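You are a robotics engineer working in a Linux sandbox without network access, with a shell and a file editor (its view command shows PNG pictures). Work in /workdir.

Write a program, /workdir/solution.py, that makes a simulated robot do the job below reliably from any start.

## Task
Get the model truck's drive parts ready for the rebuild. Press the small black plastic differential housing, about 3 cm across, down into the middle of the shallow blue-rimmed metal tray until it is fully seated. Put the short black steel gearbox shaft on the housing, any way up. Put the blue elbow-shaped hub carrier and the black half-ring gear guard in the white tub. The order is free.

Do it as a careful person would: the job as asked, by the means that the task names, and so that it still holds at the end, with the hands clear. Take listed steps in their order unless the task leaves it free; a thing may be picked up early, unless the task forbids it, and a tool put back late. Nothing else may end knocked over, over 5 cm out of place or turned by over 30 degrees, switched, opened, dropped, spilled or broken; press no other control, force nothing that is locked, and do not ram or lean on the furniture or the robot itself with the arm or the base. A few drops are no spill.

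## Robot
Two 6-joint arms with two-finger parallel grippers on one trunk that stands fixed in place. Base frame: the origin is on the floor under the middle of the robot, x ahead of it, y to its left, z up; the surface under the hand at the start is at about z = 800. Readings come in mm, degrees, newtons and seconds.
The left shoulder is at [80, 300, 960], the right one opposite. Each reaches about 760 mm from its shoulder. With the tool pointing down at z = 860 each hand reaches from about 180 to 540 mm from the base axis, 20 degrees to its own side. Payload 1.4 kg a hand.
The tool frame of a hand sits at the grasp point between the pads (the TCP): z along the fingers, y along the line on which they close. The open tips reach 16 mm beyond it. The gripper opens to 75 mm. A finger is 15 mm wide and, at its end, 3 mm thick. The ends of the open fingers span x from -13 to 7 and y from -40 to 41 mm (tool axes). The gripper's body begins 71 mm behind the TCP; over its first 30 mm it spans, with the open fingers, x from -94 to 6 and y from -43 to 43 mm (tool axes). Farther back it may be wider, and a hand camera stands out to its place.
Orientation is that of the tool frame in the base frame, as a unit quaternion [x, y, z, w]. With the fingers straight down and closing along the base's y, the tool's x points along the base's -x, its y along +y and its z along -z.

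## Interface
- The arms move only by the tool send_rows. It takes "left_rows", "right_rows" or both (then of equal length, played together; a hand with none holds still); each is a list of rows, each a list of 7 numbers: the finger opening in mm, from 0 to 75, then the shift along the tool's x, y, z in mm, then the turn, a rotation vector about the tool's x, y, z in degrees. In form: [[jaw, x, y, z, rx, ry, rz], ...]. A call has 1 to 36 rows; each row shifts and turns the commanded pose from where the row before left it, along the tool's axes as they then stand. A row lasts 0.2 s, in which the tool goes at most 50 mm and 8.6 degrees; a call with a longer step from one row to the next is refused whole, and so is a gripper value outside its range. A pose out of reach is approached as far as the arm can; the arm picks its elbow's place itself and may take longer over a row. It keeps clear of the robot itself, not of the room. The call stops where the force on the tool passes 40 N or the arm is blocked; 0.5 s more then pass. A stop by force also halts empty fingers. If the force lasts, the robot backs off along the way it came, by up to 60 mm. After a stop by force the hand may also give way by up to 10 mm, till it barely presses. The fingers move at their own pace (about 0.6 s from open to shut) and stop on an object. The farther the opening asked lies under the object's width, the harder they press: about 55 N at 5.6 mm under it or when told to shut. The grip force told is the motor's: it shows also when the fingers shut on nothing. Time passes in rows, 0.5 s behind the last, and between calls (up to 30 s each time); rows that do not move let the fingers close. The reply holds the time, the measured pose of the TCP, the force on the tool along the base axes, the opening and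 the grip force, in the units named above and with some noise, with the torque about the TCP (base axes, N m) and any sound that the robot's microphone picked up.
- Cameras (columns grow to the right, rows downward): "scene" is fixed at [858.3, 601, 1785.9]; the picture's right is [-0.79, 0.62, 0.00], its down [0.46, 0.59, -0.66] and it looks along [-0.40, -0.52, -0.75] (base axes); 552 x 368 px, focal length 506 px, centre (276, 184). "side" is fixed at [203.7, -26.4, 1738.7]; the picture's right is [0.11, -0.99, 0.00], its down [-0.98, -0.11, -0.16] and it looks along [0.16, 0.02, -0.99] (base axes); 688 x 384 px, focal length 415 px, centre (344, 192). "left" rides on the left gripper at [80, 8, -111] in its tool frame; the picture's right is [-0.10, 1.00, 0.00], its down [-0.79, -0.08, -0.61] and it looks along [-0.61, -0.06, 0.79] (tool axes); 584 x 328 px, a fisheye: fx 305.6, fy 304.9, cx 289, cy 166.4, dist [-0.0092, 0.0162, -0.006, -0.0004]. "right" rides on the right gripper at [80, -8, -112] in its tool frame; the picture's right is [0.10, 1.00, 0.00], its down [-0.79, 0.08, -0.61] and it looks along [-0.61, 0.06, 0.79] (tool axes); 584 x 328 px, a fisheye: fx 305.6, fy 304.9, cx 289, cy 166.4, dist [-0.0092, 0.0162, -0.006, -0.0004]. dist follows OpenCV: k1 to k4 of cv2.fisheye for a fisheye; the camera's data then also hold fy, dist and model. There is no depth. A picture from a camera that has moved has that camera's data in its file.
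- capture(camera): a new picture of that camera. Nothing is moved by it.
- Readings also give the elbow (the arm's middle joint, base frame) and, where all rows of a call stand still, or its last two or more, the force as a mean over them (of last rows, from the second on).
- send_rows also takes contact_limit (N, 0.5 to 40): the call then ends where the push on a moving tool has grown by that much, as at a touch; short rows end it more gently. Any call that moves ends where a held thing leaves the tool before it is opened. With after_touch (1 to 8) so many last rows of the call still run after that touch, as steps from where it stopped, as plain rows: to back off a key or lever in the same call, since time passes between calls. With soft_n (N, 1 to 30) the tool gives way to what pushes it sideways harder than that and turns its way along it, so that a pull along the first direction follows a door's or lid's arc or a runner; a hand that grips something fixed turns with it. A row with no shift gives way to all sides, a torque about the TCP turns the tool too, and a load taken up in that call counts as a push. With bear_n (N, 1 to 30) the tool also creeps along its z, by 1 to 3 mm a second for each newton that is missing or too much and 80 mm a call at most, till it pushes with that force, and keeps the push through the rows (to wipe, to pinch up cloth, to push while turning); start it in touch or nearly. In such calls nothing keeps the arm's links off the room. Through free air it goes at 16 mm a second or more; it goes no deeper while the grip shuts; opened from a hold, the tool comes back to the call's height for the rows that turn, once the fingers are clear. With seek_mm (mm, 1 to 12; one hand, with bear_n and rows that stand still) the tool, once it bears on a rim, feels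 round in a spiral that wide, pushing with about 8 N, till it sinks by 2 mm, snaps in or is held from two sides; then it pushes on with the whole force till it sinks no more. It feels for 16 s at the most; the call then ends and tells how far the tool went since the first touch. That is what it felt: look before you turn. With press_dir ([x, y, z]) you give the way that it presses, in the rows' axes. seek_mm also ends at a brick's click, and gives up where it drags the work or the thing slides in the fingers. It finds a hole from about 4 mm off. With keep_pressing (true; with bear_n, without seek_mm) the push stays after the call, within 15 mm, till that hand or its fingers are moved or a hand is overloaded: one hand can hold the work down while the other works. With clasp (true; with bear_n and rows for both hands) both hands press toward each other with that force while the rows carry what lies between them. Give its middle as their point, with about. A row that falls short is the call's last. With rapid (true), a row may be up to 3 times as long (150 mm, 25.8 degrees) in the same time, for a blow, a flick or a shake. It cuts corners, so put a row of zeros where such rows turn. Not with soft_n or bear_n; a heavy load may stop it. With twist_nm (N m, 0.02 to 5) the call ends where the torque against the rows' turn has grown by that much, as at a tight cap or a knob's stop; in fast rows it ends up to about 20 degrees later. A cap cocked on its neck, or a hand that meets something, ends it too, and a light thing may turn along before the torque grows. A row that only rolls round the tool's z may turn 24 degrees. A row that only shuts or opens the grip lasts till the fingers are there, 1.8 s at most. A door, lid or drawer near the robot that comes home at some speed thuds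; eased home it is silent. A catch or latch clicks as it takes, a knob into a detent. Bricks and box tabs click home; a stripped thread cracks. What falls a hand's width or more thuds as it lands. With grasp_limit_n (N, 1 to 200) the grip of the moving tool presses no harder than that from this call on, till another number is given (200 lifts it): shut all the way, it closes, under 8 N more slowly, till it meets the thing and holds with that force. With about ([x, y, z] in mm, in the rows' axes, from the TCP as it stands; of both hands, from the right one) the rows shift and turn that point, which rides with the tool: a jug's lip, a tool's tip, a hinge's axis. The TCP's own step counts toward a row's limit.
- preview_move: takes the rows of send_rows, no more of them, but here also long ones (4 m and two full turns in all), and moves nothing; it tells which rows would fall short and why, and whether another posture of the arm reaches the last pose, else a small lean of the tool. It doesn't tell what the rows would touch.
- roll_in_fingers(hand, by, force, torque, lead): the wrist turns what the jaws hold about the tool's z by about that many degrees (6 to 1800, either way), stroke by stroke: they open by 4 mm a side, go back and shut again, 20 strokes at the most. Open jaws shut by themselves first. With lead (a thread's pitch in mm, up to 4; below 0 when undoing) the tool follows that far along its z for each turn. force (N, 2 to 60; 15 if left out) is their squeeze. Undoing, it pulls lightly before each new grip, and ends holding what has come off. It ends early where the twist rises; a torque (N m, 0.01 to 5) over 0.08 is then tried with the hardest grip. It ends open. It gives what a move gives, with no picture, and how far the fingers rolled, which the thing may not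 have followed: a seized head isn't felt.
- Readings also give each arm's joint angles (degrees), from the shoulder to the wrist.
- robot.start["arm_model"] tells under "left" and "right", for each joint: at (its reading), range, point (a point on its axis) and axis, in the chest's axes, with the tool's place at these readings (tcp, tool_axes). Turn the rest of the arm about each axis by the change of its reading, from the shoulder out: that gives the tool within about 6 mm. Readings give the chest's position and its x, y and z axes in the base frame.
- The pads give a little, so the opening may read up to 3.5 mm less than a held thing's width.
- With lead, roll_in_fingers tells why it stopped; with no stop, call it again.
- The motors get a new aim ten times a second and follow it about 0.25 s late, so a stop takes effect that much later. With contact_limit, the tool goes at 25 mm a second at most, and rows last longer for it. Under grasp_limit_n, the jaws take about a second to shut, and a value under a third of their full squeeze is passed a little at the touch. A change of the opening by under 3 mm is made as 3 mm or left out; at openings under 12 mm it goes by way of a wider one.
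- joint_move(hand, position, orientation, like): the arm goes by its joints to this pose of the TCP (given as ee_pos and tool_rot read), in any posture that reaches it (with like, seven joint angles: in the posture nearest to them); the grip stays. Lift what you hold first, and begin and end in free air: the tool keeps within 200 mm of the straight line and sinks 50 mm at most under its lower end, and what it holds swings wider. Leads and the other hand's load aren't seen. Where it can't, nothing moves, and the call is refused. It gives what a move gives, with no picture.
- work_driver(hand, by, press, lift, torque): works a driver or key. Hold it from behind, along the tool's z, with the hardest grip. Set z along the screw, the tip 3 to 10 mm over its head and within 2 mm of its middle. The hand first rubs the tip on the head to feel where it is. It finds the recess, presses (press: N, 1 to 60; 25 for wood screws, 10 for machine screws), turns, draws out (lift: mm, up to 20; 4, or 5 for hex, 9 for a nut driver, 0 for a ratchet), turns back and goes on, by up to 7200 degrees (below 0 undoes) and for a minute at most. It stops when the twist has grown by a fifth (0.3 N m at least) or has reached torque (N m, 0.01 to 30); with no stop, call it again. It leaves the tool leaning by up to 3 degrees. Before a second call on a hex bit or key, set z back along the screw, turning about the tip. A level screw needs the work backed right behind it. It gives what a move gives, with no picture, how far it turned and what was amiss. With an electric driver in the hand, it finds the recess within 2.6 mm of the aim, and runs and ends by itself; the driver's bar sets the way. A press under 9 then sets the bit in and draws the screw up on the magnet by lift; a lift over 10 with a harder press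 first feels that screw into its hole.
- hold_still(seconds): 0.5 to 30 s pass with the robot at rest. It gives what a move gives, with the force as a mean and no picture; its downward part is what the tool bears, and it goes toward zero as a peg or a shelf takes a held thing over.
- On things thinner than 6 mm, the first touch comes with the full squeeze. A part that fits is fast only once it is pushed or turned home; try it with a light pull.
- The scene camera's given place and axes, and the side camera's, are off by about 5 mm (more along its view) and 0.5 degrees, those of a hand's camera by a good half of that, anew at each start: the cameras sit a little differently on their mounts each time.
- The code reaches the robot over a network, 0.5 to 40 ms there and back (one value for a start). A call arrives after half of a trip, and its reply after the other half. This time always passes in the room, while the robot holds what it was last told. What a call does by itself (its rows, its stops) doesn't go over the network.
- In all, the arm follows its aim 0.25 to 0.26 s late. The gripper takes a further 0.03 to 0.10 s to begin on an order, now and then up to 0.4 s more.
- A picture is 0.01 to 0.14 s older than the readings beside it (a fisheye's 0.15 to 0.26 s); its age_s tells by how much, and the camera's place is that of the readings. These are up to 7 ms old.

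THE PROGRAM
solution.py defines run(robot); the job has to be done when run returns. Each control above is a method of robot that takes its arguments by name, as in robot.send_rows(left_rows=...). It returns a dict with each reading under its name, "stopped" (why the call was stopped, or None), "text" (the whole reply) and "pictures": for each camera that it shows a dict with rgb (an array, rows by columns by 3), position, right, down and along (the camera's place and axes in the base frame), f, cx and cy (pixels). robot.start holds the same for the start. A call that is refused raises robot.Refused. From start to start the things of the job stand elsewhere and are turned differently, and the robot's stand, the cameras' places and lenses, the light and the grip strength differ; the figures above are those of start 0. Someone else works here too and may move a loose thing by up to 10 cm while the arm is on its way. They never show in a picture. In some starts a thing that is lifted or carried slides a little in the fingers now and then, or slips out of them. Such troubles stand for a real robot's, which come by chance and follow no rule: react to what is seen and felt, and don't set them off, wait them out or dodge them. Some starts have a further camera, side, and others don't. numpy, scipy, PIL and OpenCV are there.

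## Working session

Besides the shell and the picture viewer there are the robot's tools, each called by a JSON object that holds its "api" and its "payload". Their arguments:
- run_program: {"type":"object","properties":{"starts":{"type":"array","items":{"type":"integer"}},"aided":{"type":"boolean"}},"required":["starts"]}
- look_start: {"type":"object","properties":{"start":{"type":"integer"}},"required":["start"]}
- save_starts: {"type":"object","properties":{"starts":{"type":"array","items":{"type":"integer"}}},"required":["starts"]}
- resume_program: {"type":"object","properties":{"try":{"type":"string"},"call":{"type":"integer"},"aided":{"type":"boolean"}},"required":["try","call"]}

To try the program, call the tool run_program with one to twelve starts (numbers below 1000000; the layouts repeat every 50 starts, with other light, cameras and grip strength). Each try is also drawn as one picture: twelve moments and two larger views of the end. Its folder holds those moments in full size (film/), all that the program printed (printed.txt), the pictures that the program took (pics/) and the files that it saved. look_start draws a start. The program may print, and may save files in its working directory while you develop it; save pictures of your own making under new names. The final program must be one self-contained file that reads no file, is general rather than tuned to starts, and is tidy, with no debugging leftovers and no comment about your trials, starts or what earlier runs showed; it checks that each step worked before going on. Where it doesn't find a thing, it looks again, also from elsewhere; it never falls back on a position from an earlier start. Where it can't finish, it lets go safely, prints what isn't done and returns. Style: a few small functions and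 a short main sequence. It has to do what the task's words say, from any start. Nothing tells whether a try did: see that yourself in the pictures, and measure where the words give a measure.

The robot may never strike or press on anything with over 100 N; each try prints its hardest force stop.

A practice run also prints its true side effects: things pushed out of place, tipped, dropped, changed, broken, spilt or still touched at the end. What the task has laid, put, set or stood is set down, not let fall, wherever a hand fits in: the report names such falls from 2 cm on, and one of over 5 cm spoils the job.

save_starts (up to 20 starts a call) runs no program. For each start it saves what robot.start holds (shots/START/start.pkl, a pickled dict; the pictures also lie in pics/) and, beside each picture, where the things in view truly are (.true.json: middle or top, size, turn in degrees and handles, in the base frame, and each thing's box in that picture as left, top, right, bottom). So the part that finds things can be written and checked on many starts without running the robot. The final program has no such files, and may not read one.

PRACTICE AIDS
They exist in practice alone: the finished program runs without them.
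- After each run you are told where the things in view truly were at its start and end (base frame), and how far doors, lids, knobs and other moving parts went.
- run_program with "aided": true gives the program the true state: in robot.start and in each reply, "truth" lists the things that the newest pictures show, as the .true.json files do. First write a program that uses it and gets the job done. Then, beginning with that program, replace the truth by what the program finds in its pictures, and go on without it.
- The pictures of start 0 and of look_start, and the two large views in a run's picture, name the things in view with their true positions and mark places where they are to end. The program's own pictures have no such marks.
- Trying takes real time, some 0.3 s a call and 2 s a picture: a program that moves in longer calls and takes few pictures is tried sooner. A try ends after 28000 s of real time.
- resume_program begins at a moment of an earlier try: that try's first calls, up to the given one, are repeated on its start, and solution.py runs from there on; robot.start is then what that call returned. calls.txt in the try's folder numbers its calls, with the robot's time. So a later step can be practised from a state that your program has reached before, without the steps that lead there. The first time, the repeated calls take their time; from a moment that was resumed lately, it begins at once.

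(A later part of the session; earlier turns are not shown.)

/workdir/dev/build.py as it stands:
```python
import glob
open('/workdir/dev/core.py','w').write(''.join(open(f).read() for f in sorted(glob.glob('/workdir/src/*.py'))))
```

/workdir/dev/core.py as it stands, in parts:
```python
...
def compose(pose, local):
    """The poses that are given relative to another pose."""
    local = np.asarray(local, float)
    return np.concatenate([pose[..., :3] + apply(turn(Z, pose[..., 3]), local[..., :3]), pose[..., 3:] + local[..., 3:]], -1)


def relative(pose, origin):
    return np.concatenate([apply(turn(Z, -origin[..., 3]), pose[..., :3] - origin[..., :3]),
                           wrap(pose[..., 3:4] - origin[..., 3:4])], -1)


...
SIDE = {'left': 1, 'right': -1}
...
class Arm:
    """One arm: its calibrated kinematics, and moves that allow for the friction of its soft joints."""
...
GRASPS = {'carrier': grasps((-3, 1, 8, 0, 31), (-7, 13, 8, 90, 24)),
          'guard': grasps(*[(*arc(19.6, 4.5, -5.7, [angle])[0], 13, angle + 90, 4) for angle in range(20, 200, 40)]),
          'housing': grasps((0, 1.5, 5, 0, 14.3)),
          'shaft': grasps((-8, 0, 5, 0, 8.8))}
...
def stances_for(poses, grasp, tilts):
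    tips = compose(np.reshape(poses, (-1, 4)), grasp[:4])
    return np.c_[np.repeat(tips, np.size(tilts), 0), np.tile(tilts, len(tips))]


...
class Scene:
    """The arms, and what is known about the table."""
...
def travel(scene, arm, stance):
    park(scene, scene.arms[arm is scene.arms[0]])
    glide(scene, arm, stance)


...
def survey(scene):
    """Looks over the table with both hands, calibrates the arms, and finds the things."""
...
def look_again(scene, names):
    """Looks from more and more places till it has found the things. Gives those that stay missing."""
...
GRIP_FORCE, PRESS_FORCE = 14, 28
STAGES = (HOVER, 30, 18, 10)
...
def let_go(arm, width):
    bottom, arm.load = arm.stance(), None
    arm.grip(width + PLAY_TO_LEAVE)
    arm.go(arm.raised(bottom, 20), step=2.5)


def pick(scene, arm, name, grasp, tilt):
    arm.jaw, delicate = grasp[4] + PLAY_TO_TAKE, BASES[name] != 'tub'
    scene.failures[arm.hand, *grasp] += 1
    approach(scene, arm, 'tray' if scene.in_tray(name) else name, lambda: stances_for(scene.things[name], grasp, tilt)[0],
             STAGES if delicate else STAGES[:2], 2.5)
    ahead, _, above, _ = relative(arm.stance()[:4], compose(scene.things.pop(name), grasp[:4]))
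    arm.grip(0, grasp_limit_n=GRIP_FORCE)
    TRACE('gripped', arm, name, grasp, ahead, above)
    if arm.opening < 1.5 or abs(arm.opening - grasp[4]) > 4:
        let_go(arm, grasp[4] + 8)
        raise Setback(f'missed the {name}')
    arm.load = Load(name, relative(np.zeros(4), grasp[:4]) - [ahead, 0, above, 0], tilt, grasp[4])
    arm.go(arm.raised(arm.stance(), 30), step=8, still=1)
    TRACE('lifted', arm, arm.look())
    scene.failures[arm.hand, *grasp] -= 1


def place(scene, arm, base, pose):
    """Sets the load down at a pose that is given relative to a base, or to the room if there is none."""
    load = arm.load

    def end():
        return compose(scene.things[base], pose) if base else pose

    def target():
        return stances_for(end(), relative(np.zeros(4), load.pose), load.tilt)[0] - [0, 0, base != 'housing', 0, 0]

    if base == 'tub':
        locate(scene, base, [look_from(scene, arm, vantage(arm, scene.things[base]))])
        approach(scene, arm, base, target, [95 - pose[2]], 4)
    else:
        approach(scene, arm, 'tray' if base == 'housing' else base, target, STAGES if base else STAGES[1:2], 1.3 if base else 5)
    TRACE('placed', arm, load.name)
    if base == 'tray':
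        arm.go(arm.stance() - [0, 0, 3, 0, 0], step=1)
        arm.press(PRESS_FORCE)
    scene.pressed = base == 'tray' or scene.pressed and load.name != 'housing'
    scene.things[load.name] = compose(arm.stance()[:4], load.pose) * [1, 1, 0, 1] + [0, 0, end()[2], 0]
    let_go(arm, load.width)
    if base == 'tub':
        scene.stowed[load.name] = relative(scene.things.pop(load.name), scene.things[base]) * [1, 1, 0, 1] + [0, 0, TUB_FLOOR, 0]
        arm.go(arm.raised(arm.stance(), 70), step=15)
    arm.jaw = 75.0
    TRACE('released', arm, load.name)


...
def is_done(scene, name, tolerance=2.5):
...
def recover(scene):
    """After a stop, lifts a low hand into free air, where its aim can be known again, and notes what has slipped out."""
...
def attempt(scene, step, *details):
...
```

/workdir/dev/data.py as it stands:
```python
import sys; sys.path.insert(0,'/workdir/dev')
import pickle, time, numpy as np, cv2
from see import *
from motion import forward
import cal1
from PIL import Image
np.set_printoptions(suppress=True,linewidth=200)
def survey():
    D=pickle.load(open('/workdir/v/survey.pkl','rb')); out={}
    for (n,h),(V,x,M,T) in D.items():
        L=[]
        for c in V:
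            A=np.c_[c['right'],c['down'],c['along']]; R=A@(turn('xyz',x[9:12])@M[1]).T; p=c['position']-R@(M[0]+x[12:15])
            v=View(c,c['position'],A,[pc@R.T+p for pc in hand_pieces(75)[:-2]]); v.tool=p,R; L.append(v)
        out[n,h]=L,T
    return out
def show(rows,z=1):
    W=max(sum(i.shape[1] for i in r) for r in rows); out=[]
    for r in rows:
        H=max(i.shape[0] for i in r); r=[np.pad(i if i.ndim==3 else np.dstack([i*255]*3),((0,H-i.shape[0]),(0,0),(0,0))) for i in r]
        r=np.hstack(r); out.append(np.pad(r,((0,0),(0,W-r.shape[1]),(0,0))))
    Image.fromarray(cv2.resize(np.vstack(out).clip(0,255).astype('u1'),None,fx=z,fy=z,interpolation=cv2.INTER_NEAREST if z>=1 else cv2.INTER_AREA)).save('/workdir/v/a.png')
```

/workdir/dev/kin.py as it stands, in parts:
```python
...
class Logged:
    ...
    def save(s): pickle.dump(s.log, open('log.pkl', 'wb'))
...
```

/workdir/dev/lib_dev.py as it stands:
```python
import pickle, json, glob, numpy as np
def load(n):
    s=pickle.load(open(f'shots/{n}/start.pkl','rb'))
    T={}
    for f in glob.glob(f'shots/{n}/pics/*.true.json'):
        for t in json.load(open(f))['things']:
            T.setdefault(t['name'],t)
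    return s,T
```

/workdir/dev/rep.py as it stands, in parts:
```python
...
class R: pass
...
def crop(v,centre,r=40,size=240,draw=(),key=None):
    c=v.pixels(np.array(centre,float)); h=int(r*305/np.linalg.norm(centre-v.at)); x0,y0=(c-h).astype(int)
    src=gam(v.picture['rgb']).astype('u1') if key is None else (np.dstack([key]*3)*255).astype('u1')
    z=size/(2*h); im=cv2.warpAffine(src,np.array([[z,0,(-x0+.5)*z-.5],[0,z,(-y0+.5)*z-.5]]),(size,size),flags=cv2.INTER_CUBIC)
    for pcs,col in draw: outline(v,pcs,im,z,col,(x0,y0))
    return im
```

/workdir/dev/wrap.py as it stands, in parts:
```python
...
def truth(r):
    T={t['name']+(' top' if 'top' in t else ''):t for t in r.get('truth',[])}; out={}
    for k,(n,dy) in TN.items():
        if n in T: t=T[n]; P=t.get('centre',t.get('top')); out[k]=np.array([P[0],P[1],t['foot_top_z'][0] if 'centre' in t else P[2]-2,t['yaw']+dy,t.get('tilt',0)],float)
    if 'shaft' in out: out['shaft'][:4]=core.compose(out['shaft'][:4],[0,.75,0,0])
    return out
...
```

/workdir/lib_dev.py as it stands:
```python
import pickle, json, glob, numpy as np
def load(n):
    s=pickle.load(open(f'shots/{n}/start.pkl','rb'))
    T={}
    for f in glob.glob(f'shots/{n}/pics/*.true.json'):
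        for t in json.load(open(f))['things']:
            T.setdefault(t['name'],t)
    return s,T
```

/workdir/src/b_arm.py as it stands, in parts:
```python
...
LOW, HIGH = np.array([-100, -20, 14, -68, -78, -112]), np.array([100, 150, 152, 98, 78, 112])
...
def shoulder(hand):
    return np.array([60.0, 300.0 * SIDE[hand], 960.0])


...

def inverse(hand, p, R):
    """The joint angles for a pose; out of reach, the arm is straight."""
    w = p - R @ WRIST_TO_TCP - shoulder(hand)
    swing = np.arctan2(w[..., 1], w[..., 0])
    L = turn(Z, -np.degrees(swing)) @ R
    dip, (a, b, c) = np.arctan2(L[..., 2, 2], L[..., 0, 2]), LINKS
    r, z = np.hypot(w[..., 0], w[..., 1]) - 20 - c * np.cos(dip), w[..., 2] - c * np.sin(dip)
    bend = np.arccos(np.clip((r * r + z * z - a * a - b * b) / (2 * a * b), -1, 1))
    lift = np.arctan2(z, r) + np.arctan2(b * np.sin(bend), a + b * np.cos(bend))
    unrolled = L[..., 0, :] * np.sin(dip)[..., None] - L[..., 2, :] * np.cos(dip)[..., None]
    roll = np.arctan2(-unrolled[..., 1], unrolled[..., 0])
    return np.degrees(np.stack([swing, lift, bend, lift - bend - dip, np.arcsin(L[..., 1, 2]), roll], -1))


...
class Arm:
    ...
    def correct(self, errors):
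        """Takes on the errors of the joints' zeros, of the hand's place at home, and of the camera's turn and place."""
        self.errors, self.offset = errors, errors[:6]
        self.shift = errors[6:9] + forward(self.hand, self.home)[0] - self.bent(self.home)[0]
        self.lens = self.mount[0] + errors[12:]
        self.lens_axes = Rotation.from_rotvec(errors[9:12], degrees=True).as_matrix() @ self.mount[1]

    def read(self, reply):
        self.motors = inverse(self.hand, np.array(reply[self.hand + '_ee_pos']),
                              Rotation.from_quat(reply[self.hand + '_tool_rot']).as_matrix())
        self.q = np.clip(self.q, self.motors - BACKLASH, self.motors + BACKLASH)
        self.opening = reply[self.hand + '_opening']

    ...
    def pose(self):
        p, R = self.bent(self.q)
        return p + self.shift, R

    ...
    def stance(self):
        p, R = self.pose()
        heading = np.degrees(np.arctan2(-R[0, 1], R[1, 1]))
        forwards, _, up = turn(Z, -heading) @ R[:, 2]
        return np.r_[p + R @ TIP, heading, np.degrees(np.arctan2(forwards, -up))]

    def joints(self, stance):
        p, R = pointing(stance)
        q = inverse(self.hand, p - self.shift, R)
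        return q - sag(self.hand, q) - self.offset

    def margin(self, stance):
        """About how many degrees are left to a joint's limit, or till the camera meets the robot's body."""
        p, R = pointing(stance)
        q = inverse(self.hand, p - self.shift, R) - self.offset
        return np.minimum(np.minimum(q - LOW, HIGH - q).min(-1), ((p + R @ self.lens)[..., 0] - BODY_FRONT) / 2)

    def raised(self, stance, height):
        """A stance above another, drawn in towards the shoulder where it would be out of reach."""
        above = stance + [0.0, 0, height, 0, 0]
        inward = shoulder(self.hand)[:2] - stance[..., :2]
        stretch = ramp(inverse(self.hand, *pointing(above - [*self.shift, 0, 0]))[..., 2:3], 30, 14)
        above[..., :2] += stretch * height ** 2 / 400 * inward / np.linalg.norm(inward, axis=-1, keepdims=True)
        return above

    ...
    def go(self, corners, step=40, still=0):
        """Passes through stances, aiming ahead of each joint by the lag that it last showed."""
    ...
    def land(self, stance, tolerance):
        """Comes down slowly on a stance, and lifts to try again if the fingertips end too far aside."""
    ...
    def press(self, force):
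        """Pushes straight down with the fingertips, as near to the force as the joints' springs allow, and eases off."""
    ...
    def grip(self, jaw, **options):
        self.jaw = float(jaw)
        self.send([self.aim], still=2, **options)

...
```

```bash
cd /workdir; cat runs/027_start0/trace.txt; echo; cat runs/027_start1/trace.txt
```

```text
c50 p23 survey tub [-0.6 -1.3] tray [-0.5 -1.1] carrier [-1.7  0.2] guard [ 0.5 -0.9] housing [-0.8 -0.4] shaft [-0.3 -0.5]
c50 p23 PLAN guard 5.5 left [  1.1  13.6  13.  190.    4. ] 20 None [340. -60. 800. 120.]
c54 p24  refit guard s 0.11 err [-0.5 -0.7  0.  -0.8] tilt 0
c56 p25  refit guard s 0.12 err [-0.5 -0.4  0.  -0.8] tilt 0
c58 p25  land [ 1.  -0.1  2.4]
c59 p25  gripped 5.9 [0.5 2.4] [ 1.4  0.6  4.3 -1.9] tilt 2
c61 p26  lifted 5.9 [ 0.8  0.1  3.5 -1.9] tilt 2
c65 p26  land [ 0.5  1.  -0.6]
c65 p26  placed 5.9 [ 2.3  1.2  1.6 -1.9] tilt 2
c67 p26  released guard rel [238.7  -2.4   0.  -57. ] tilt 0.0
c67 p26 PLAN guard 1.7 right [-15.1  -5.7  13.  270.    4. ] 20 tub [-18.  12.   6. 100.]
c71 p27  refit guard s 0.14 err [-0.4 -0.2  0.   0.3] tilt 0
c73 p28  refit guard s 1.31 err [ 11.9 -65.1   0.    2.8] tilt 0
the guard is not where it was
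c83 p33 search guard 0.08 [330.5   5.1 800.  478.1] err [-0.5  0.1  0.   1.1] tilt 0
c83 p33 PLAN guard 2.5 right [  1.1  13.6  13.  370.    4. ] 27 tub [  6. -18.   6. 340.]
c86 p34  refit guard s 0.14 err [-1.7 -1.1  0.   0.3] tilt 0
c88 p35  refit guard s 0.15 err [-1.8 -0.6  0.   0.7] tilt 0
c90 p35  land [0.2 0.  3.4]
c91 p35  land [ 0.5 -0.2  3.1]
c92 p35  land [ 0.5 -0.1  2.9]
c93 p35  land [0.3 0.3 2.6]
c94 p35  gripped 5.9 [0.1 2.6] [ 0.3 -1.6  4.9  5.1] tilt 1
c96 p36  lifted 5.9 [ 1.4 -1.1  3.1  5.1] tilt 0
c98 p37  refit tub s 0.17 err [-2.9 -2.2  0.   0. ] tilt 0
c101 p38  refit tub s 0.18 err [-1.1 -0.2  0.   0. ] tilt 0
c103 p38  land [-1.   0.4 -2.2]
c103 p38  placed 5.6 [2.6 1.3 5.2 6.2] tilt 3
c106 p38  released guard rel [ -13.9   13.1    4.  -171. ] tilt 0.0
c111 p40  refit tub s 0.13 err [-0.9 -0.7  0.   0. ] tilt 0
c111 p40   in tub guard 1495.527
c111 p40 PLAN carrier 6.0 right [ -3.   1.   8. 180.  31.] 34 tub [ 18.  12.  18. 220.]
c115 p41  refit carrier s 0.13 err [-3.1 -0.2  0.  -0.8] tilt 0
c117 p42  refit carrier s 0.15 err [-3.4 -0.3  0.  -0.3] tilt 0
c119 p42  land [ 0.8 -2.4 -0.7]
c121 p42  land [-0.1  0.6 -0.1]
c122 p42  gripped 30.4 [ 0.1 -0.1] [2.6 0.1 0.5 0.2] tilt 0
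c124 p43  lifted 30.4 [ 2.2  0.1 -0.3  1.1] tilt 0
c126 p44  refit tub s 0.18 err [-1.6 -1.   0.   0. ] tilt 0
c129 p45  refit tub s 0.28 err [ 0.8 -1.6  0.   0. ] tilt 0
c131 p45  land [-1.3 -0.7 -3.1]
c131 p45  placed 30.4 [2.  3.4 0.1 1.1] tilt 1
  ! 134 stopped in row 8 (right hand): the force on the tool passed its limit at 40 N (the readings are from after the stop); the commanded pose is now the measured one stops so far: 1, the hardest at 40 N stopped in row 8 (right hand): the force on the tool passed its limit at 40 N (the readings are from after the stop); the commanded pose is now the measured one
the right arm stopped: stopped in row 8 (right hand): the force on the tool passed its limit at 40 N (the readings are from after the stop); the commanded pose is now the measured one
c135 p45 PLAN housing 4.5 left [  0.    1.5   5.  180.   14.3] 20 tray [  0.   0.   2. 110.]
c139 p46  refit housing s 0.12 err [ 0.3  0.2  0.  -0.4] tilt 0
c141 p47  refit housing s 0.13 err [ 0.3  0.4  0.  -0.6] tilt 0
c143 p48  refit housing s 0.13 err [ 0.1  0.7  0.  -0.5] tilt 0
c145 p49  refit housing s 0.16 err [ 0.4  0.7  0.  -0.7] tilt 0
c146 p49  land [0.2 1.9 2.1]
c147 p49  gripped 13.3 [0.7 2.1] [-1.6 -0.9 -0.1  0.8] tilt 0
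c149 p50  lifted 13.3 [-2.3 -0.9 -0.9  1.1] tilt 0
c152 p51  refit tray s 0.12 err [-0.8 -1.   0.  -0. ] tilt 0
c154 p52  refit tray s 0.12 err [-0.8 -1.3  0.   0.1] tilt 0
c156 p53  refit tray s 0.12 err [-0.8 -1.5  0.   0.4] tilt 0
c158 p54  refit tray s 0.13 err [-0.8 -1.4  0.   0.3] tilt 0
c159 p54  land [ 1.5 -0.5  1.8]
c161 p54  land [ 0.6  0.7 -0.6]
c161 p54  placed 13.0 [-3.7  1.2  1.6  0.4] tilt 2
c163 p54  pressed 15 [1.5, -0.8, 14.3]
c166 p54  released housing rel [  1.2   2.6   2.  112. ] tilt 0.0
c171 p56  refit tray s 0.12 err [-1.  -0.4  0.  -0.1] tilt 0
c171 p56  refit housing s 0.20 err [-2.1 -0.9  0.   3.3] tilt 0
c171 p56 PLAN shaft 14.3 right [-8.   0.   5.   0.   8.8] 10 None [380. -20. 800.   0.]
c174 p57  refit shaft s 0.14 err [-1.  -0.8  0.  -0.3] tilt 0
c176 p58  refit shaft s 0.13 err [-1.1 -1.   0.  -0.3] tilt 0
c178 p59  refit shaft s 0.14 err [-1.1 -1.2  0.  -0.4] tilt 0
c180 p60  refit shaft s 0.16 err [-1.1 -1.2  0.  -0.8] tilt 0
c181 p60  land [1.8 1.3 2.1]
c182 p60  gripped 8.4 [1.7 2.1] [ 2.1 -0.4  1.9  1. ] tilt 0
c184 p61  lifted 8.4 [ 2.8 -0.6  1.1  0.9] tilt 1
c188 p61  land [ 0.1 -0.8 -0.6]
c188 p61  placed 8.4 [2.9 0.6 1.6 0.2] tilt 0
c190 p61  released shaft rel [-44.4 140.6  -2.  -92. ] tilt 0.0
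c190 p61 PLAN shaft 10.7 left [-8.   0.   5.   0.   8.8] 20 housing [  4.   -0.5  12.5 180. ]
c194 p62  refit shaft s 0.14 err [-0.6  0.   0.   1.1] tilt 0
c196 p63  refit shaft s 0.15 err [-0.8 -0.2  0.   0.9] tilt 0
c198 p64  refit shaft s 0.13 err [-1.  -0.5  0.   0.6] tilt 0
c200 p65  refit shaft s 0.16 err [-0.9 -0.7  0.   0.3] tilt 0
c201 p65  land [-0.3 -0.1  1.1]
c202 p65  gripped 8.7 [-0.3  1.1] [0.9 0.9 0.  0.8] tilt 0
c204 p66  lifted 8.4 [-0.8  0.6 -1.2  0.8] tilt 0
c207 p67  refit tray s 0.12 err [-0.7 -0.2  0.  -0. ] tilt 0
c209 p68  refit tray s 0.12 err [-1.  -0.7  0.   0.6] tilt 0
c211 p69  refit tray s 0.12 err [-1.2 -1.4  0.   0.6] tilt 0
c213 p70  refit tray s 0.12 err [-0.7 -1.2  0.   0.9] tilt 0
c214 p70  land [-1.4 -1.1  0.4]
c216 p70  land [1.3 0.6 0.4]
c218 p70  land [ 1.1 -2.1  6.9]
c220 p70  land [ 0.4  1.4 -0.9]
c220 p70  placed 8.4 [-1.3  1.3  1.4  0.6] tilt 1
c222 p70  released shaft rel [   5.1    0.1   10.  -176. ] tilt 5.0
c227 p72  refit tray s 0.12 err [-0.9 -0.6  0.   0.1] tilt 0
calls 228 pics 73 t 470.9 real 595

c50 p23 survey tub [-0.9 -0. ] tray [-0.9 -0.2] carrier [-1.6  0.1] guard [-0.4  0.7] housing [-0.6 -0.2] shaft [-1.2  0.3]
c50 p23 PLAN guard 6.2 left [ 22.9   1.   13.  110.    4. ] 27 None [340. -20. 800. 150.]
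c54 p24  refit guard s 0.13 err [-0.8  1.7  0.   0.4] tilt 0
c56 p25  refit guard s 0.14 err [-1.   1.8  0.   0.1] tilt 0
c58 p25  land [ 0.6 -0.9  2.2]
c59 p25  gripped 4.6 [0.9 2.2] [ 2.9 -2.8  1.4 -5. ] tilt 1
c61 p26  lifted 4.6 [ 2.8 -2.4  2.1 -5.3] tilt 2
c65 p26  land [ 1.8 -0.1  2. ]
c65 p26  placed 4.6 [ 2.2 -1.5 -2.  -5. ] tilt 2
c67 p26  released guard rel [-131. -242.    0. -125.] tilt 0.0
c67 p26 PLAN guard 1.4 right [-15.1  -5.7  13.  270.    4. ] 20 tub [-18.  12.   6. 100.]
c71 p27  refit guard s 0.14 err [0.4 1.4 0.  1.5] tilt 0
c73 p28  refit guard s 0.15 err [0.5 1.7 0.  1.5] tilt 0
c75 p28  land [-0.4  1.9  4.1]
c76 p28  land [0.3 1.8 3.7]
c77 p28  land [0.5 1.5 3.7]
c78 p28  land [0.9 1.3 3.8]
c79 p28  gripped 3.0 [1.6 3.8] [ 3.2 -0.3  4.3 -3.2] tilt 0
c81 p29  lifted 3.0 [ 3.2 -0.7  2.4 -3.2] tilt 1
c83 p30  refit tub s 0.13 err [-1.8  0.3  0.   0. ] tilt 0
c86 p31  refit tub s 0.13 err [-1.5  0.   0.   0. ] tilt 0
c88 p31  land [-0.5  0.6  1.5]
c88 p31  placed 3.0 [ 2.9 -0.2  6.5 -3.5] tilt 1
c91 p31  released guard rel [  -5.  -20.    4. -147.] tilt 0.0
c96 p33  refit tub s 0.20 err [-1.9 -0.4  0.   0. ] tilt 0
c96 p33   in tub guard 85.8862
c96 p33 PLAN carrier 4.2 right [ -3.   1.   8. 180.  31.] 27 tub [ 12.   6.  12. 180.]
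c100 p34  refit carrier s 0.13 err [-2.  -0.1  0.  -1.2] tilt 0
c102 p35  refit carrier s 0.15 err [-2.2 -0.4  0.  -0.7] tilt 0
c104 p35  land [-0.2  0.7 -1.1]
c105 p35  gripped 30.5 [ 0.4 -1.1] [ 2.2 -0.2  0.9  0.6] tilt 0
c107 p36  lifted 30.5 [ 2.  -0.9 -0.4  0.7] tilt 1
c109 p37  refit tub s 0.16 err [-3.  -0.2  0.   0. ] tilt 0
c112 p38  refit tub s 0.15 err [0.6 0.1 0.  0. ] tilt 0
c114 p38  land [-1.7 -1.1  0.3]
c114 p38  placed 30.5 [ 1.6 -1.5  3.7  1.3] tilt 1
c117 p38  released carrier rel [-11.   8.   0. -59.] tilt 20.0
c122 p40  refit tub s 0.20 err [-1.7 -0.2  0.   0. ] tilt 0
c122 p40   in tub carrier 953.5272
c122 p40 PLAN housing 4.7 left [  0.    1.5   5.  180.   14.3] 34 tray [  0.   0.   2. 290.]
c125 p41  refit housing s 0.13 err [-0.1  0.7  0.  -0.5] tilt 0
c127 p42  refit housing s 0.15 err [-0.4  0.4  0.  -0.8] tilt 0
c129 p43  refit housing s 0.14 err [-1.1 -0.3  0.  -0.9] tilt 0
c131 p44  refit housing s 0.15 err [-1.1 -0.8  0.  -0.9] tilt 0
c132 p44  land [-1.4 -1.2 -0.2]
c133 p44  gripped 14.6 [-1.7 -0.2] [ 1.5 -0.6 -0.1  0.2] tilt 0
c135 p45  lifted 14.6 [ 1.4 -0.2 -1.5  0.2] tilt 1
c138 p46  refit tray s 0.12 err [-1.4  0.7  0.   1.3] tilt 0
c140 p47  refit tray s 0.17 err [-1.3  2.2  0.   1.6] tilt 0
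c142 p48  refit tray s 0.15 err [-1.2  2.9  0.   1.2] tilt 0
c144 p49  refit tray s 0.13 err [-1.2  1.3  0.   1.3] tilt 0
c145 p49  land [0.5 1.5 2.7]
c147 p49  land [ 2.5 -1.6  7.4]
c149 p49  land [-0.3  0.5  0.3]
c149 p49  placed 14.6 [1.6 0.4 1.7 0.8] tilt 1
c151 p49  pressed 7 [-3.7, 2.5, 8.3]
c154 p49  released housing rel [ -3.1   2.7   2.  -68. ] tilt 0.0
c159 p51  refit tray s 0.12 err [-0.7  0.3  0.   0.8] tilt 0
c159 p51  refit housing s 0.25 err [-3.4  0.2  0.  -1.1] tilt 0
c159 p51 PLAN shaft 13.3 left [-8.   0.   5.   0.   8.8] 34 housing [  4.   -0.5  12.5 180. ]
c163 p52  refit shaft s 0.14 err [-3.1  1.6  0.   0.1] tilt 0
c165 p53  refit shaft s 0.18 err [-2.   0.5  0.   0.2] tilt 0
c167 p54  refit shaft s 0.16 err [-1.  -0.6  0.   0.9] tilt 0
c169 p55  refit shaft s 0.17 err [-1.  -0.6  0.   0.9] tilt 0
c170 p55  land [1.2 0.4 1.1]
c171 p55  gripped 8.6 [0.6 1.1] [0.1 0.7 0.1 0.4] tilt 1
c173 p56  lifted 8.5 [ 0.1  0.5 -0.8  0.6] tilt 2
c176 p57  refit tray s 0.12 err [-1.2  0.5  0.   0.8] tilt 0
c178 p58  refit tray s 0.12 err [-0.9  0.8  0.   0.7] tilt 0
c180 p59  refit tray s 0.12 err [-0.8  0.7  0.   1. ] tilt 0
c182 p60  refit tray s 0.12 err [-0.4 -0.1  0.   1.3] tilt 0
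c183 p60  land [2.2 0.2 7.9]
c185 p60  land [-0.5  0.2 -1.7]
c185 p60  placed 8.5 [ 0.2  0.8  2.2 -0.6] tilt 1
c187 p60  released shaft rel [   5.1    1.    13.  -180. ] tilt 0.0
c192 p62  refit tray s 0.12 err [-0.6  0.1  0.   0.7] tilt 0
calls 193 pics 63 t 394.9 real 492
```

View /workdir/runs/027_start0/film.png

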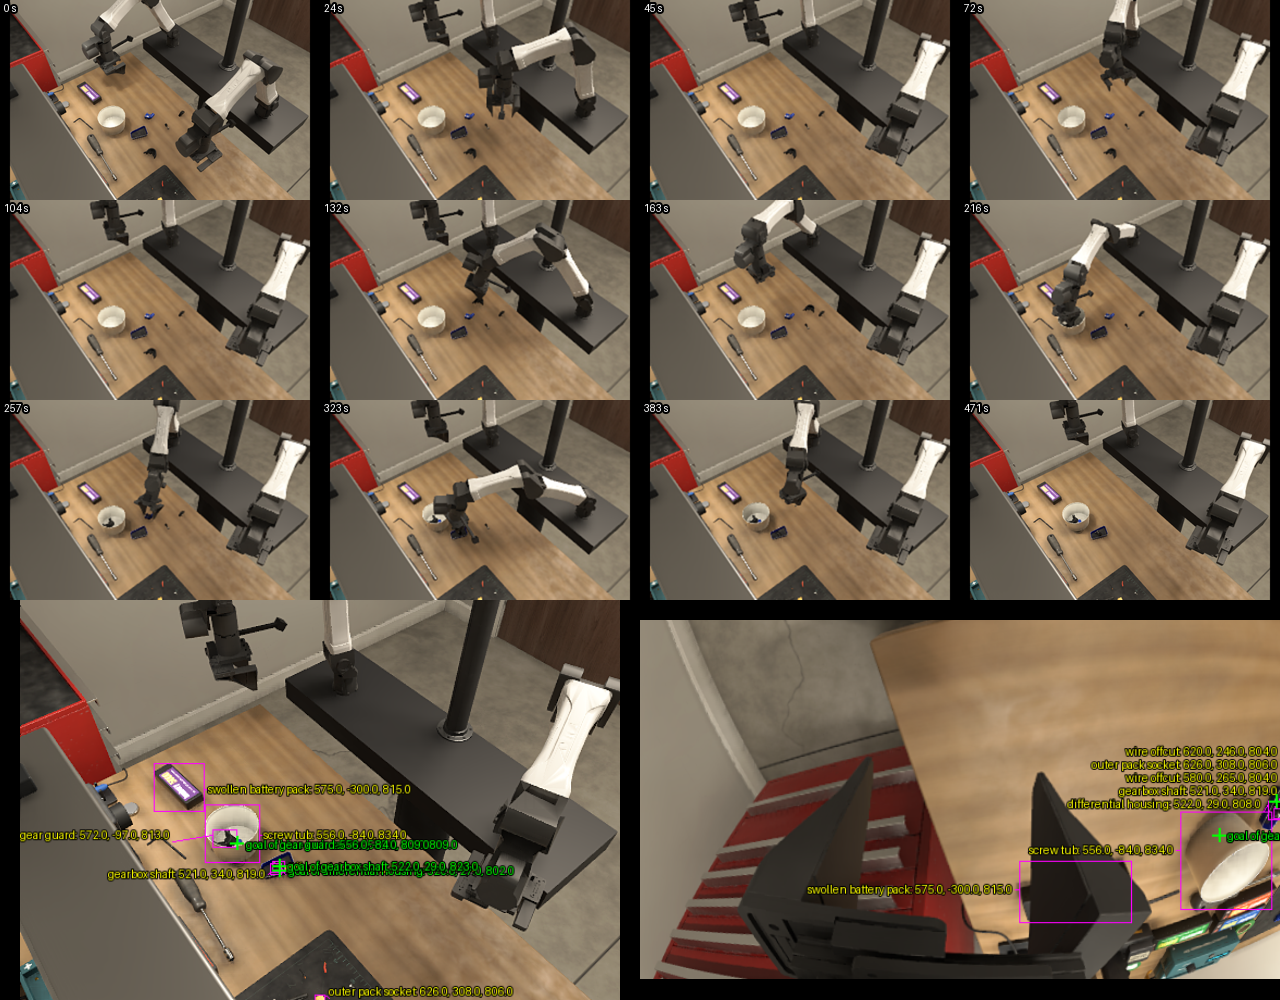

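```bash
cd /workdir; cat > /tmp/a.py <<'E'
import sys; sys.path.insert(0,'/workdir/dev')
from rep import *
from lib_dev import load
import json,glob
L=pickle.load(open('runs/027_start0/log.pkl','rb')); r=R(); r.start=L[0][2]; a=Arm(r,'right')
a.correct([k['errors'] for n,k,_ in L if n=='note' and k['kind']=='cal'][-1][1])
i=0
for n,k,rep in L[1:]:
    if n=='note': continue
    i+=1
    if n=='send_rows' and 'right_rows' in k:
        a.read(rep)
        if 128<=i<=136: print(i,len(k['right_rows']),a.stance(),a.motors,rep['right_force'],rep['right_opening'],truth(rep).get('tub'),truth(rep).get('carrier'))
        if i==134: print(np.array(k['right_rows']))
o=[]
for n in range(40):
    T={k:v[:4] for k,v in truth({'truth':[t for f in glob.glob(f'shots/{n}/pics/*.true.json') for t in json.load(open(f))['things']]}).items()}
    o.append((round(min(np.hypot(*(T['tray'][:2]-shoulder(h)[:2])) for h in SIDE)),n))
print(sorted(o))
E
python /tmp/a.py; python -c "
from PIL import Image
im=Image.open('/workdir/runs/027_start0/film.png').crop((100,790,620,900)); im.resize((1560,330),Image.LANCZOS).save('/workdir/v/a.png')"; ls runs/027_start0 runs/027_start0/film
```

```text
128 3 [595.7 -61.3 903.6  57.6  34.4] [ 21.1  36.2  29.5  63.1  19.9 -33. ] [-8.9, -2.8, -1.8] 30.4 [581. -79. 800. 176.   0.] [ 593.  -61.  897. -122.    1.]
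130 12 [585.9 -56.6 831.6  81.3  33.4] [ 19.9  23.6  20.1  71.7  29.6 -57.9] [-11.4, -2.6, -1.9] 30.4 [581. -79. 800. 176.   0.] [581. -58. 824. -98.   1.]
131 12 [587.5 -57.5 821.8  81.9  34.1] [ 19.6  23.6  22.5  69.3  30.3 -58.7] [0.6, 0.6, -0.9] 30.4 [581. -79. 800. 176.   0.] [583. -58. 814. -97.   1.]
132 3 [587.5 -57.6 822.1  81.9  34.1] [ 19.6  23.6  22.5  69.3  30.3 -58.7] [-2.7, -1.2, -1.2] 39.4 [581. -79. 800. 176.   0.] [583. -58. 804. -98.   0.]
133 8 [590.9 -56.7 854.3  81.8  34.6] [ 19.9  25.   18.3  73.2  29.9 -58.7] [-12.4, -4.4, -1.1] 39.4 [581. -79. 800. 176.   0.] [583. -58. 804. -98.   0.]
134 8 [552.8 -70.1 837.5  81.6  30.6] [ 19.4  21.5  13.9  84.8  30.9 -58.9] [3.3, 1.3, -2.5] 39.4 [556. -84. 800. 177.   0.] [561. -62. 804. -96.   0.]
[[ 39.   11.7  11.3   9.4  -2.9   1.3   1.9]
 [ 39.   12.9   5.3   0.9  -1.9   1.2   2.1]
 [ 39.    7.8   8.9   4.3  -2.3   1.2   1.5]
 [ 39.    8.5   8.2   3.7  -2.2   1.2   1.7]
 [ 39.   -8.6   3.  -14.9   0.5  -0.3  -0.3]
 [ 39.   -4.6   3.7  -9.8  -0.    0.   -0. ]
 [ 39.   -4.4   3.9  -9.7  -0.    0.    0. ]
 [ 39.   -3.8   3.7 -10.    0.   -0.    0.1]]
135 9 [556.1 -70.4 896.3  81.5  30.9] [ 20.9  37.1  30.6  75.1  26.7 -58.4] [8.4, 2.9, 1.0] 39.4 [556. -84. 800. 177.   0.] [561. -62. 804. -96.   0.]
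136 27 [ 285.4 -389.7  944.6  -20.    -0.3] [-22.3  89.1  95.2  80.2  -0.2  -3.5] [1.7, 0.8, -0.2] 39.4 [556. -84. 800. 177.   0.] [561. -62. 804. -96.   0.]
[(488, 16), (491, 5), (497, 2), (509, 20), (511, 32), (518, 21), (519, 10), (534, 36), (535, 0), (535, 15), (539, 14), (541, 22), (547, 7), (549, 34), (550, 29), (551, 3), (553, 12), (559, 39), (565, 23), (566, 11), (570, 31), (574, 17), (578, 38), (581, 6), (584, 28), (587, 24), (596, 26), (598, 1), (599, 19), (601, 25), (602, 8), (606, 18), (612, 4), (614, 33), (624, 9), (635, 27), (637, 35), (643, 13), (646, 37), (653, 30)]
runs/027_start0:
calls.txt
film
film.png
log.pkl
pics
printed.txt
solution.py
trace.txt

runs/027_start0/film:
00_0s.png
01_24s.png
02_45s.png
03_72s.png
04_104s.png
05_132s.png
06_163s.png
07_216s.png
08_257s.png
09_323s.png
10_383s.png
11_471s.png
```

```bash
cd /workdir; python - <<'E'
import re
p='src/b_arm.py'; s=open(p).read()
s=s.replace('''def inverse(hand, p, R):
    """The joint angles for a pose; out of reach, the arm is straight."""''','''def inverse(hand, p, R, least_bend=0):
    """The joint angles for a pose; out of reach, the arm points at it with its least bend."""''')
s=s.replace("/ (2 * a * b), -1, 1))","/ (2 * a * b), -1, np.cos(np.radians(least_bend))))")
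s=s.replace("""        q = inverse(self.hand, p - self.shift, R)
        return q - sag""","""        q = inverse(self.hand, p - self.shift, R, LOW[2] - 2)
        return q - sag""")
open(p,'w').write(s)
p='src/e_job.py'; s=open(p).read()
s=s.replace("""    ahead, _, above, _ = relative(arm.stance()[:4], compose(scene.things.pop(name), grasp[:4]))
    arm.grip(0, grasp_limit_n=GRIP_FORCE)
""","""    arm.grip(0, grasp_limit_n=GRIP_FORCE)
    ahead, _, above, _ = relative(arm.stance()[:4], compose(scene.things.pop(name), grasp[:4]))
""")
s=s.replace("STAGES if delicate else STAGES[:2], 2.5)","*((STAGES, 2.5) if delicate else (STAGES[:2], 4)))")
s=s.replace("arm.go(arm.raised(arm.stance(), 70), step=15)","arm.go(arm.raised(target(), 95 - pose[2]), step=15)")
open(p,'w').write(s)
E
cat > dev/exp_press.py <<'E'
import sys; sys.path.insert(0,'/workdir/dev')
import wrap as W
from core import *
def main(robot):
    sc=Scene(robot); survey(sc); T=lambda n: robot.T[n][:4].copy()
    arm=min(sc.arms,key=lambda a:np.hypot(*(T('tray')-[*shoulder(a.hand),0])[:2])); sh=shoulder(arm.hand)
    # clear the way: guard, carrier first
    for n in ('guard','carrier'):
        for _ in range(3):
            if not is_done(sc,n): attempt(sc,advance,n)
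    t=T('tray'); d=(t-[*sh,0])[:2]; dist=np.hypot(*d); d/=dist; b=np.degrees(np.arctan2(d[1],d[0]))
    for tilt in (10,0):
        g=min(GRASPS['housing'],key=lambda g:-arm.margin(stances_for(sc.things['housing'],g,tilt))[0])
        if arm.margin(stances_for(sc.things['housing'],g,tilt))[0]>3: pick_t=tilt; pick_g=g
    try: pick(sc,arm,'housing',pick_g,pick_t)
    except Setback as e:
        print(e); look_again(sc,['housing']); pick(sc,arm,'housing',min(GRASPS['housing'],key=lambda g:-arm.margin(stances_for(sc.things['housing'],g,10))[0]),10)
    tilt=arm.load.tilt; print('tilt',tilt,'dist',dist)
    s=np.r_[t[:2],809,b,max(tilt,12)]; travel(sc,arm,s+[0,0,40,0,0]); arm.go(s,step=3)
    s[:2]=sh[:2]+d*385; s[4]=tilt; arm.go(s,step=5); arm.go(s+[0,0,30,0,0],step=5); print('tray',T('tray'),np.hypot(*(T('tray')[:2]-sh[:2])))
    for h in range(-90,91,30):
        s=np.r_[T('tray')[:2],830,b+h,tilt]; arm.go(s,step=10,still=1)
        for z in (6,3,3,1):
            e=T('tray')-T('housing'); s=arm.stance(); s[:3]+=e[:3]+[0,0,2+z]; s[4]=tilt; arm.go(s,step=.6)
        s=arm.stance(); s[2]-=3; arm.go(s,step=.6)
        r0=relative(T('housing'),T('tray')); arm.press(36); r1=relative(T('housing'),T('tray'))
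        s=arm.stance(); s[2]+=20; arm.go(s,step=4); print('H',h,r0,r1,'lifted',relative(T('housing'),T('tray')),T('tray'))
    s=np.r_[T('tray')[:2],830,b,tilt]; arm.go(s,step=10,still=1)
    for z in (6,3,3,1,-1):
        e=T('tray')-T('housing'); s=arm.stance(); s[:3]+=e[:3]+[0,0,2+z]; s[4]=tilt; arm.go(s,step=.6)
    s0=arm.stance(); let_go(arm,14.3); arm.go(s0+[0,0,30,0,0],step=5); arm.grip(0,grasp_limit_n=200)
    print('free',relative(T('housing'),T('tray')))
    s=s0+[0,0,8,90,0]; s[4]=0; arm.go(s+[0,0,20,0,0],step=5); arm.land(s,1.5)
    for F in (25,38,46):
        try: arm.press(F)
        except Stopped as e: print(e); break
        print('top',F,relative(T('housing'),T('tray')),robot.T['housing'][4])
    recover(sc); arm.jaw=30.; arm.go(s0+[0,0,30,0,0],step=5); print('after',relative(T('housing'),T('tray')))
    arm.land(s0,2); arm.grip(0,grasp_limit_n=14); arm.go(s0+[0,0,25,0,0],step=4); print('pull',arm.opening,relative(T('housing'),T('tray')),T('tray'))
def run(robot): W.run(robot,main)
E
echo "import sys; sys.path.insert(0,'/workdir/dev'); from exp_press import run" > solution.py; python -c "import solution"
```

```text
(no output)
```

{"api": "run_program", "payload": {"starts": [16,5], "aided": true}}

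```text
start 16: the program ran to its end; ended at 621 s after 256 calls; force stops 0; side effects: tray blue was pushed out of place; diff housing is still touched; picture: runs/028_start16/film.png
truly, at the start (base frame, mm): differential housing middle [308.0, 239.0, 806.0], turned 14.0 degrees; blue parts tray top [496.0, 80.0, 802.0], turned 59.0 degrees; gearbox shaft middle [426.0, 18.0, 805.0], turned -167.0 degrees; blue hub carrier middle [309.0, -32.0, 808.0], turned 5.0 degrees; screw tub middle [526.0, -45.0, 834.0], turned -99.0 degrees; gear guard middle [466.0, 179.0, 810.0], turned -147.0 degrees; swollen battery pack middle [525.0, -250.0, 815.0], turned -85.0 degrees; wire offcut middle [530.0, 315.0, 804.0], turned -90.0 degrees; wire offcut middle [570.0, 296.0, 804.0], turned -90.0 degrees; front right wheel hub middle [517.0, 459.0, 854.0], turned to 0.0 degrees (shut 0.0, open 360.0); outer pack socket middle [576.0, 358.0, 806.0], turned -16.0 degrees; black battery lead middle [593.0, 436.0, 852.0]; red battery lead middle [599.0, 434.0, 853.0]; blue parts tray middle [492.0, 80.0, 806.0], turned 79.0 degrees; open tin of tip tinner middle [645.0, -265.0, 805.0], turned -90.0 degrees; wide wedge shim middle [631.0, 393.0, 804.0], turned -90.0 degrees
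truly, at the end (base frame, mm): differential housing middle [417.0, 128.0, 838.0], turned 20.0 degrees; blue parts tray top [415.0, 129.0, 802.0], turned 46.0 degrees; gearbox shaft middle [426.0, 18.0, 805.0], turned -167.0 degrees; blue hub carrier middle [218.0, -33.0, 808.0], turned 8.0 degrees; screw tub middle [526.0, -45.0, 834.0], turned -99.0 degrees; gear guard middle [537.0, -61.0, 814.0], turned -107.0 degrees; blue parts tray middle [411.0, 130.0, 806.0], turned 66.0 degrees; wire offcut middle [530.0, 315.0, 804.0], turned -90.0 degrees; wire offcut middle [570.0, 296.0, 804.0], turned -90.0 degrees; nut driver middle [650.0, 80.0, 815.0], turned 86.0 degrees; 8 mm socket screw middle [515.0, 374.0, 804.0], turned -90.0 degrees; outer pack socket middle [576.0, 358.0, 806.0], turned -16.0 degrees; 16 mm socket screw middle [647.0, 311.0, 804.0], turned -90.0 degrees; battery pack middle [715.0, 130.0, 812.0], turned -89.0 degrees; swollen battery pack middle [525.0, -250.0, 815.0], turned -85.0 degrees; hex key middle [635.0, -110.0, 802.0], turned -80.0 degrees
truly, parts that move: front right wheel hub turns from 0 (shut) to 360 (open) degrees: 0 at the start, 0 to 0 on the way, 0 at the end; steering wheel turns from -35 (shut) to 35 (open) degrees: -0 at the start, -0 to -0 on the way, -0 at the end; transmitter power switch slides from 0 (shut) to 8 (open) mm: 0 at the start, 0 to 0 on the way, 0 at the end; throttle trigger slides from 0 (shut) to 12 (open) mm: -0 at the start, -0 to -0 on the way, -0 at the end; front outer door latch turns from 0 (shut) to 90 (open) degrees: 0 at the start, 0 to 0 on the way, 0 at the end

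start 5: the program ran to its end; ended at 530 s after 222 calls; force stops 1, the hardest at 40 N; side effects: tray blue was pushed out of place; diff housing is still touched; picture: runs/028_start5/film.png
truly, at the start (base frame, mm): differential housing middle [327.0, 98.0, 806.0], turned -144.0 degrees; blue parts tray top [515.0, 116.0, 802.0], turned -118.0 degrees; gearbox shaft middle [403.0, -125.0, 805.0], turned 116.0 degrees; blue hub carrier middle [356.0, -72.0, 808.0], turned -84.0 degrees; screw tub middle [570.0, -98.0, 834.0], turned 95.0 degrees; gear guard middle [600.0, 102.0, 810.0], turned -97.0 degrees; swollen battery pack middle [575.0, -250.0, 815.0], turned -85.0 degrees; 8 mm socket screw middle [565.0, 374.0, 804.0], turned -90.0 degrees; wire offcut middle [580.0, 315.0, 804.0], turned -90.0 degrees; blue parts tray middle [519.0, 116.0, 806.0], turned -98.0 degrees; wire offcut middle [620.0, 296.0, 804.0], turned -90.0 degrees; outer pack socket middle [626.0, 358.0, 806.0], turned -16.0 degrees; black battery lead middle [643.0, 436.0, 852.0]; red battery lead middle [649.0, 434.0, 853.0]; slanted shim middle [675.0, 410.0, 804.0], turned -108.0 degrees; wide wedge shim middle [681.0, 393.0, 804.0], turned -90.0 degrees
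truly, at the end (base frame, mm): differential housing middle [425.0, 138.0, 836.0], turned -165.0 degrees; blue parts tray top [424.0, 135.0, 802.0], turned -92.0 degrees; gearbox shaft middle [403.0, -125.0, 805.0], turned 116.0 degrees; blue hub carrier middle [589.0, -106.0, 812.0], turned 161.0 degrees; screw tub middle [565.0, -97.0, 834.0], turned 95.0 degrees; gear guard middle [556.0, -86.0, 813.0], turned 88.0 degrees; blue parts tray middle [427.0, 137.0, 806.0], turned -72.0 degrees; wire offcut middle [580.0, 315.0, 804.0], turned -90.0 degrees; wire offcut middle [620.0, 296.0, 804.0], turned -90.0 degrees; 8 mm socket screw middle [565.0, 374.0, 804.0], turned -90.0 degrees; nut driver middle [700.0, 80.0, 815.0], turned 86.0 degrees; outer pack socket middle [626.0, 358.0, 806.0], turned -16.0 degrees; battery pack middle [765.0, 130.0, 812.0], turned -89.0 degrees; swollen battery pack middle [575.0, -250.0, 815.0], turned -85.0 degrees; front right wheel hub middle [567.0, 459.0, 854.0], turned to 0.0 degrees (shut 0.0, open 360.0); hex key middle [685.0, -110.0, 802.0], turned -80.0 degrees
truly, parts that move: front right wheel hub turns from 0 (shut) to 360 (open) degrees: 0 at the start, 0 to 0 on the way, 0 at the end; steering wheel turns from -35 (shut) to 35 (open) degrees: -0 at the start, -0 to -0 on the way, -0 at the end; transmitter power switch slides from 0 (shut) to 8 (open) mm: 0 at the start, 0 to 0 on the way, 0 at the end; throttle trigger slides from 0 (shut) to 12 (open) mm: -0 at the start, -0 to -0 on the way, -0 at the end; outer battery door turns from 0 (shut) to 90 (open) degrees: 90 at the start, 90 to 90 on the way, 90 at the end
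```

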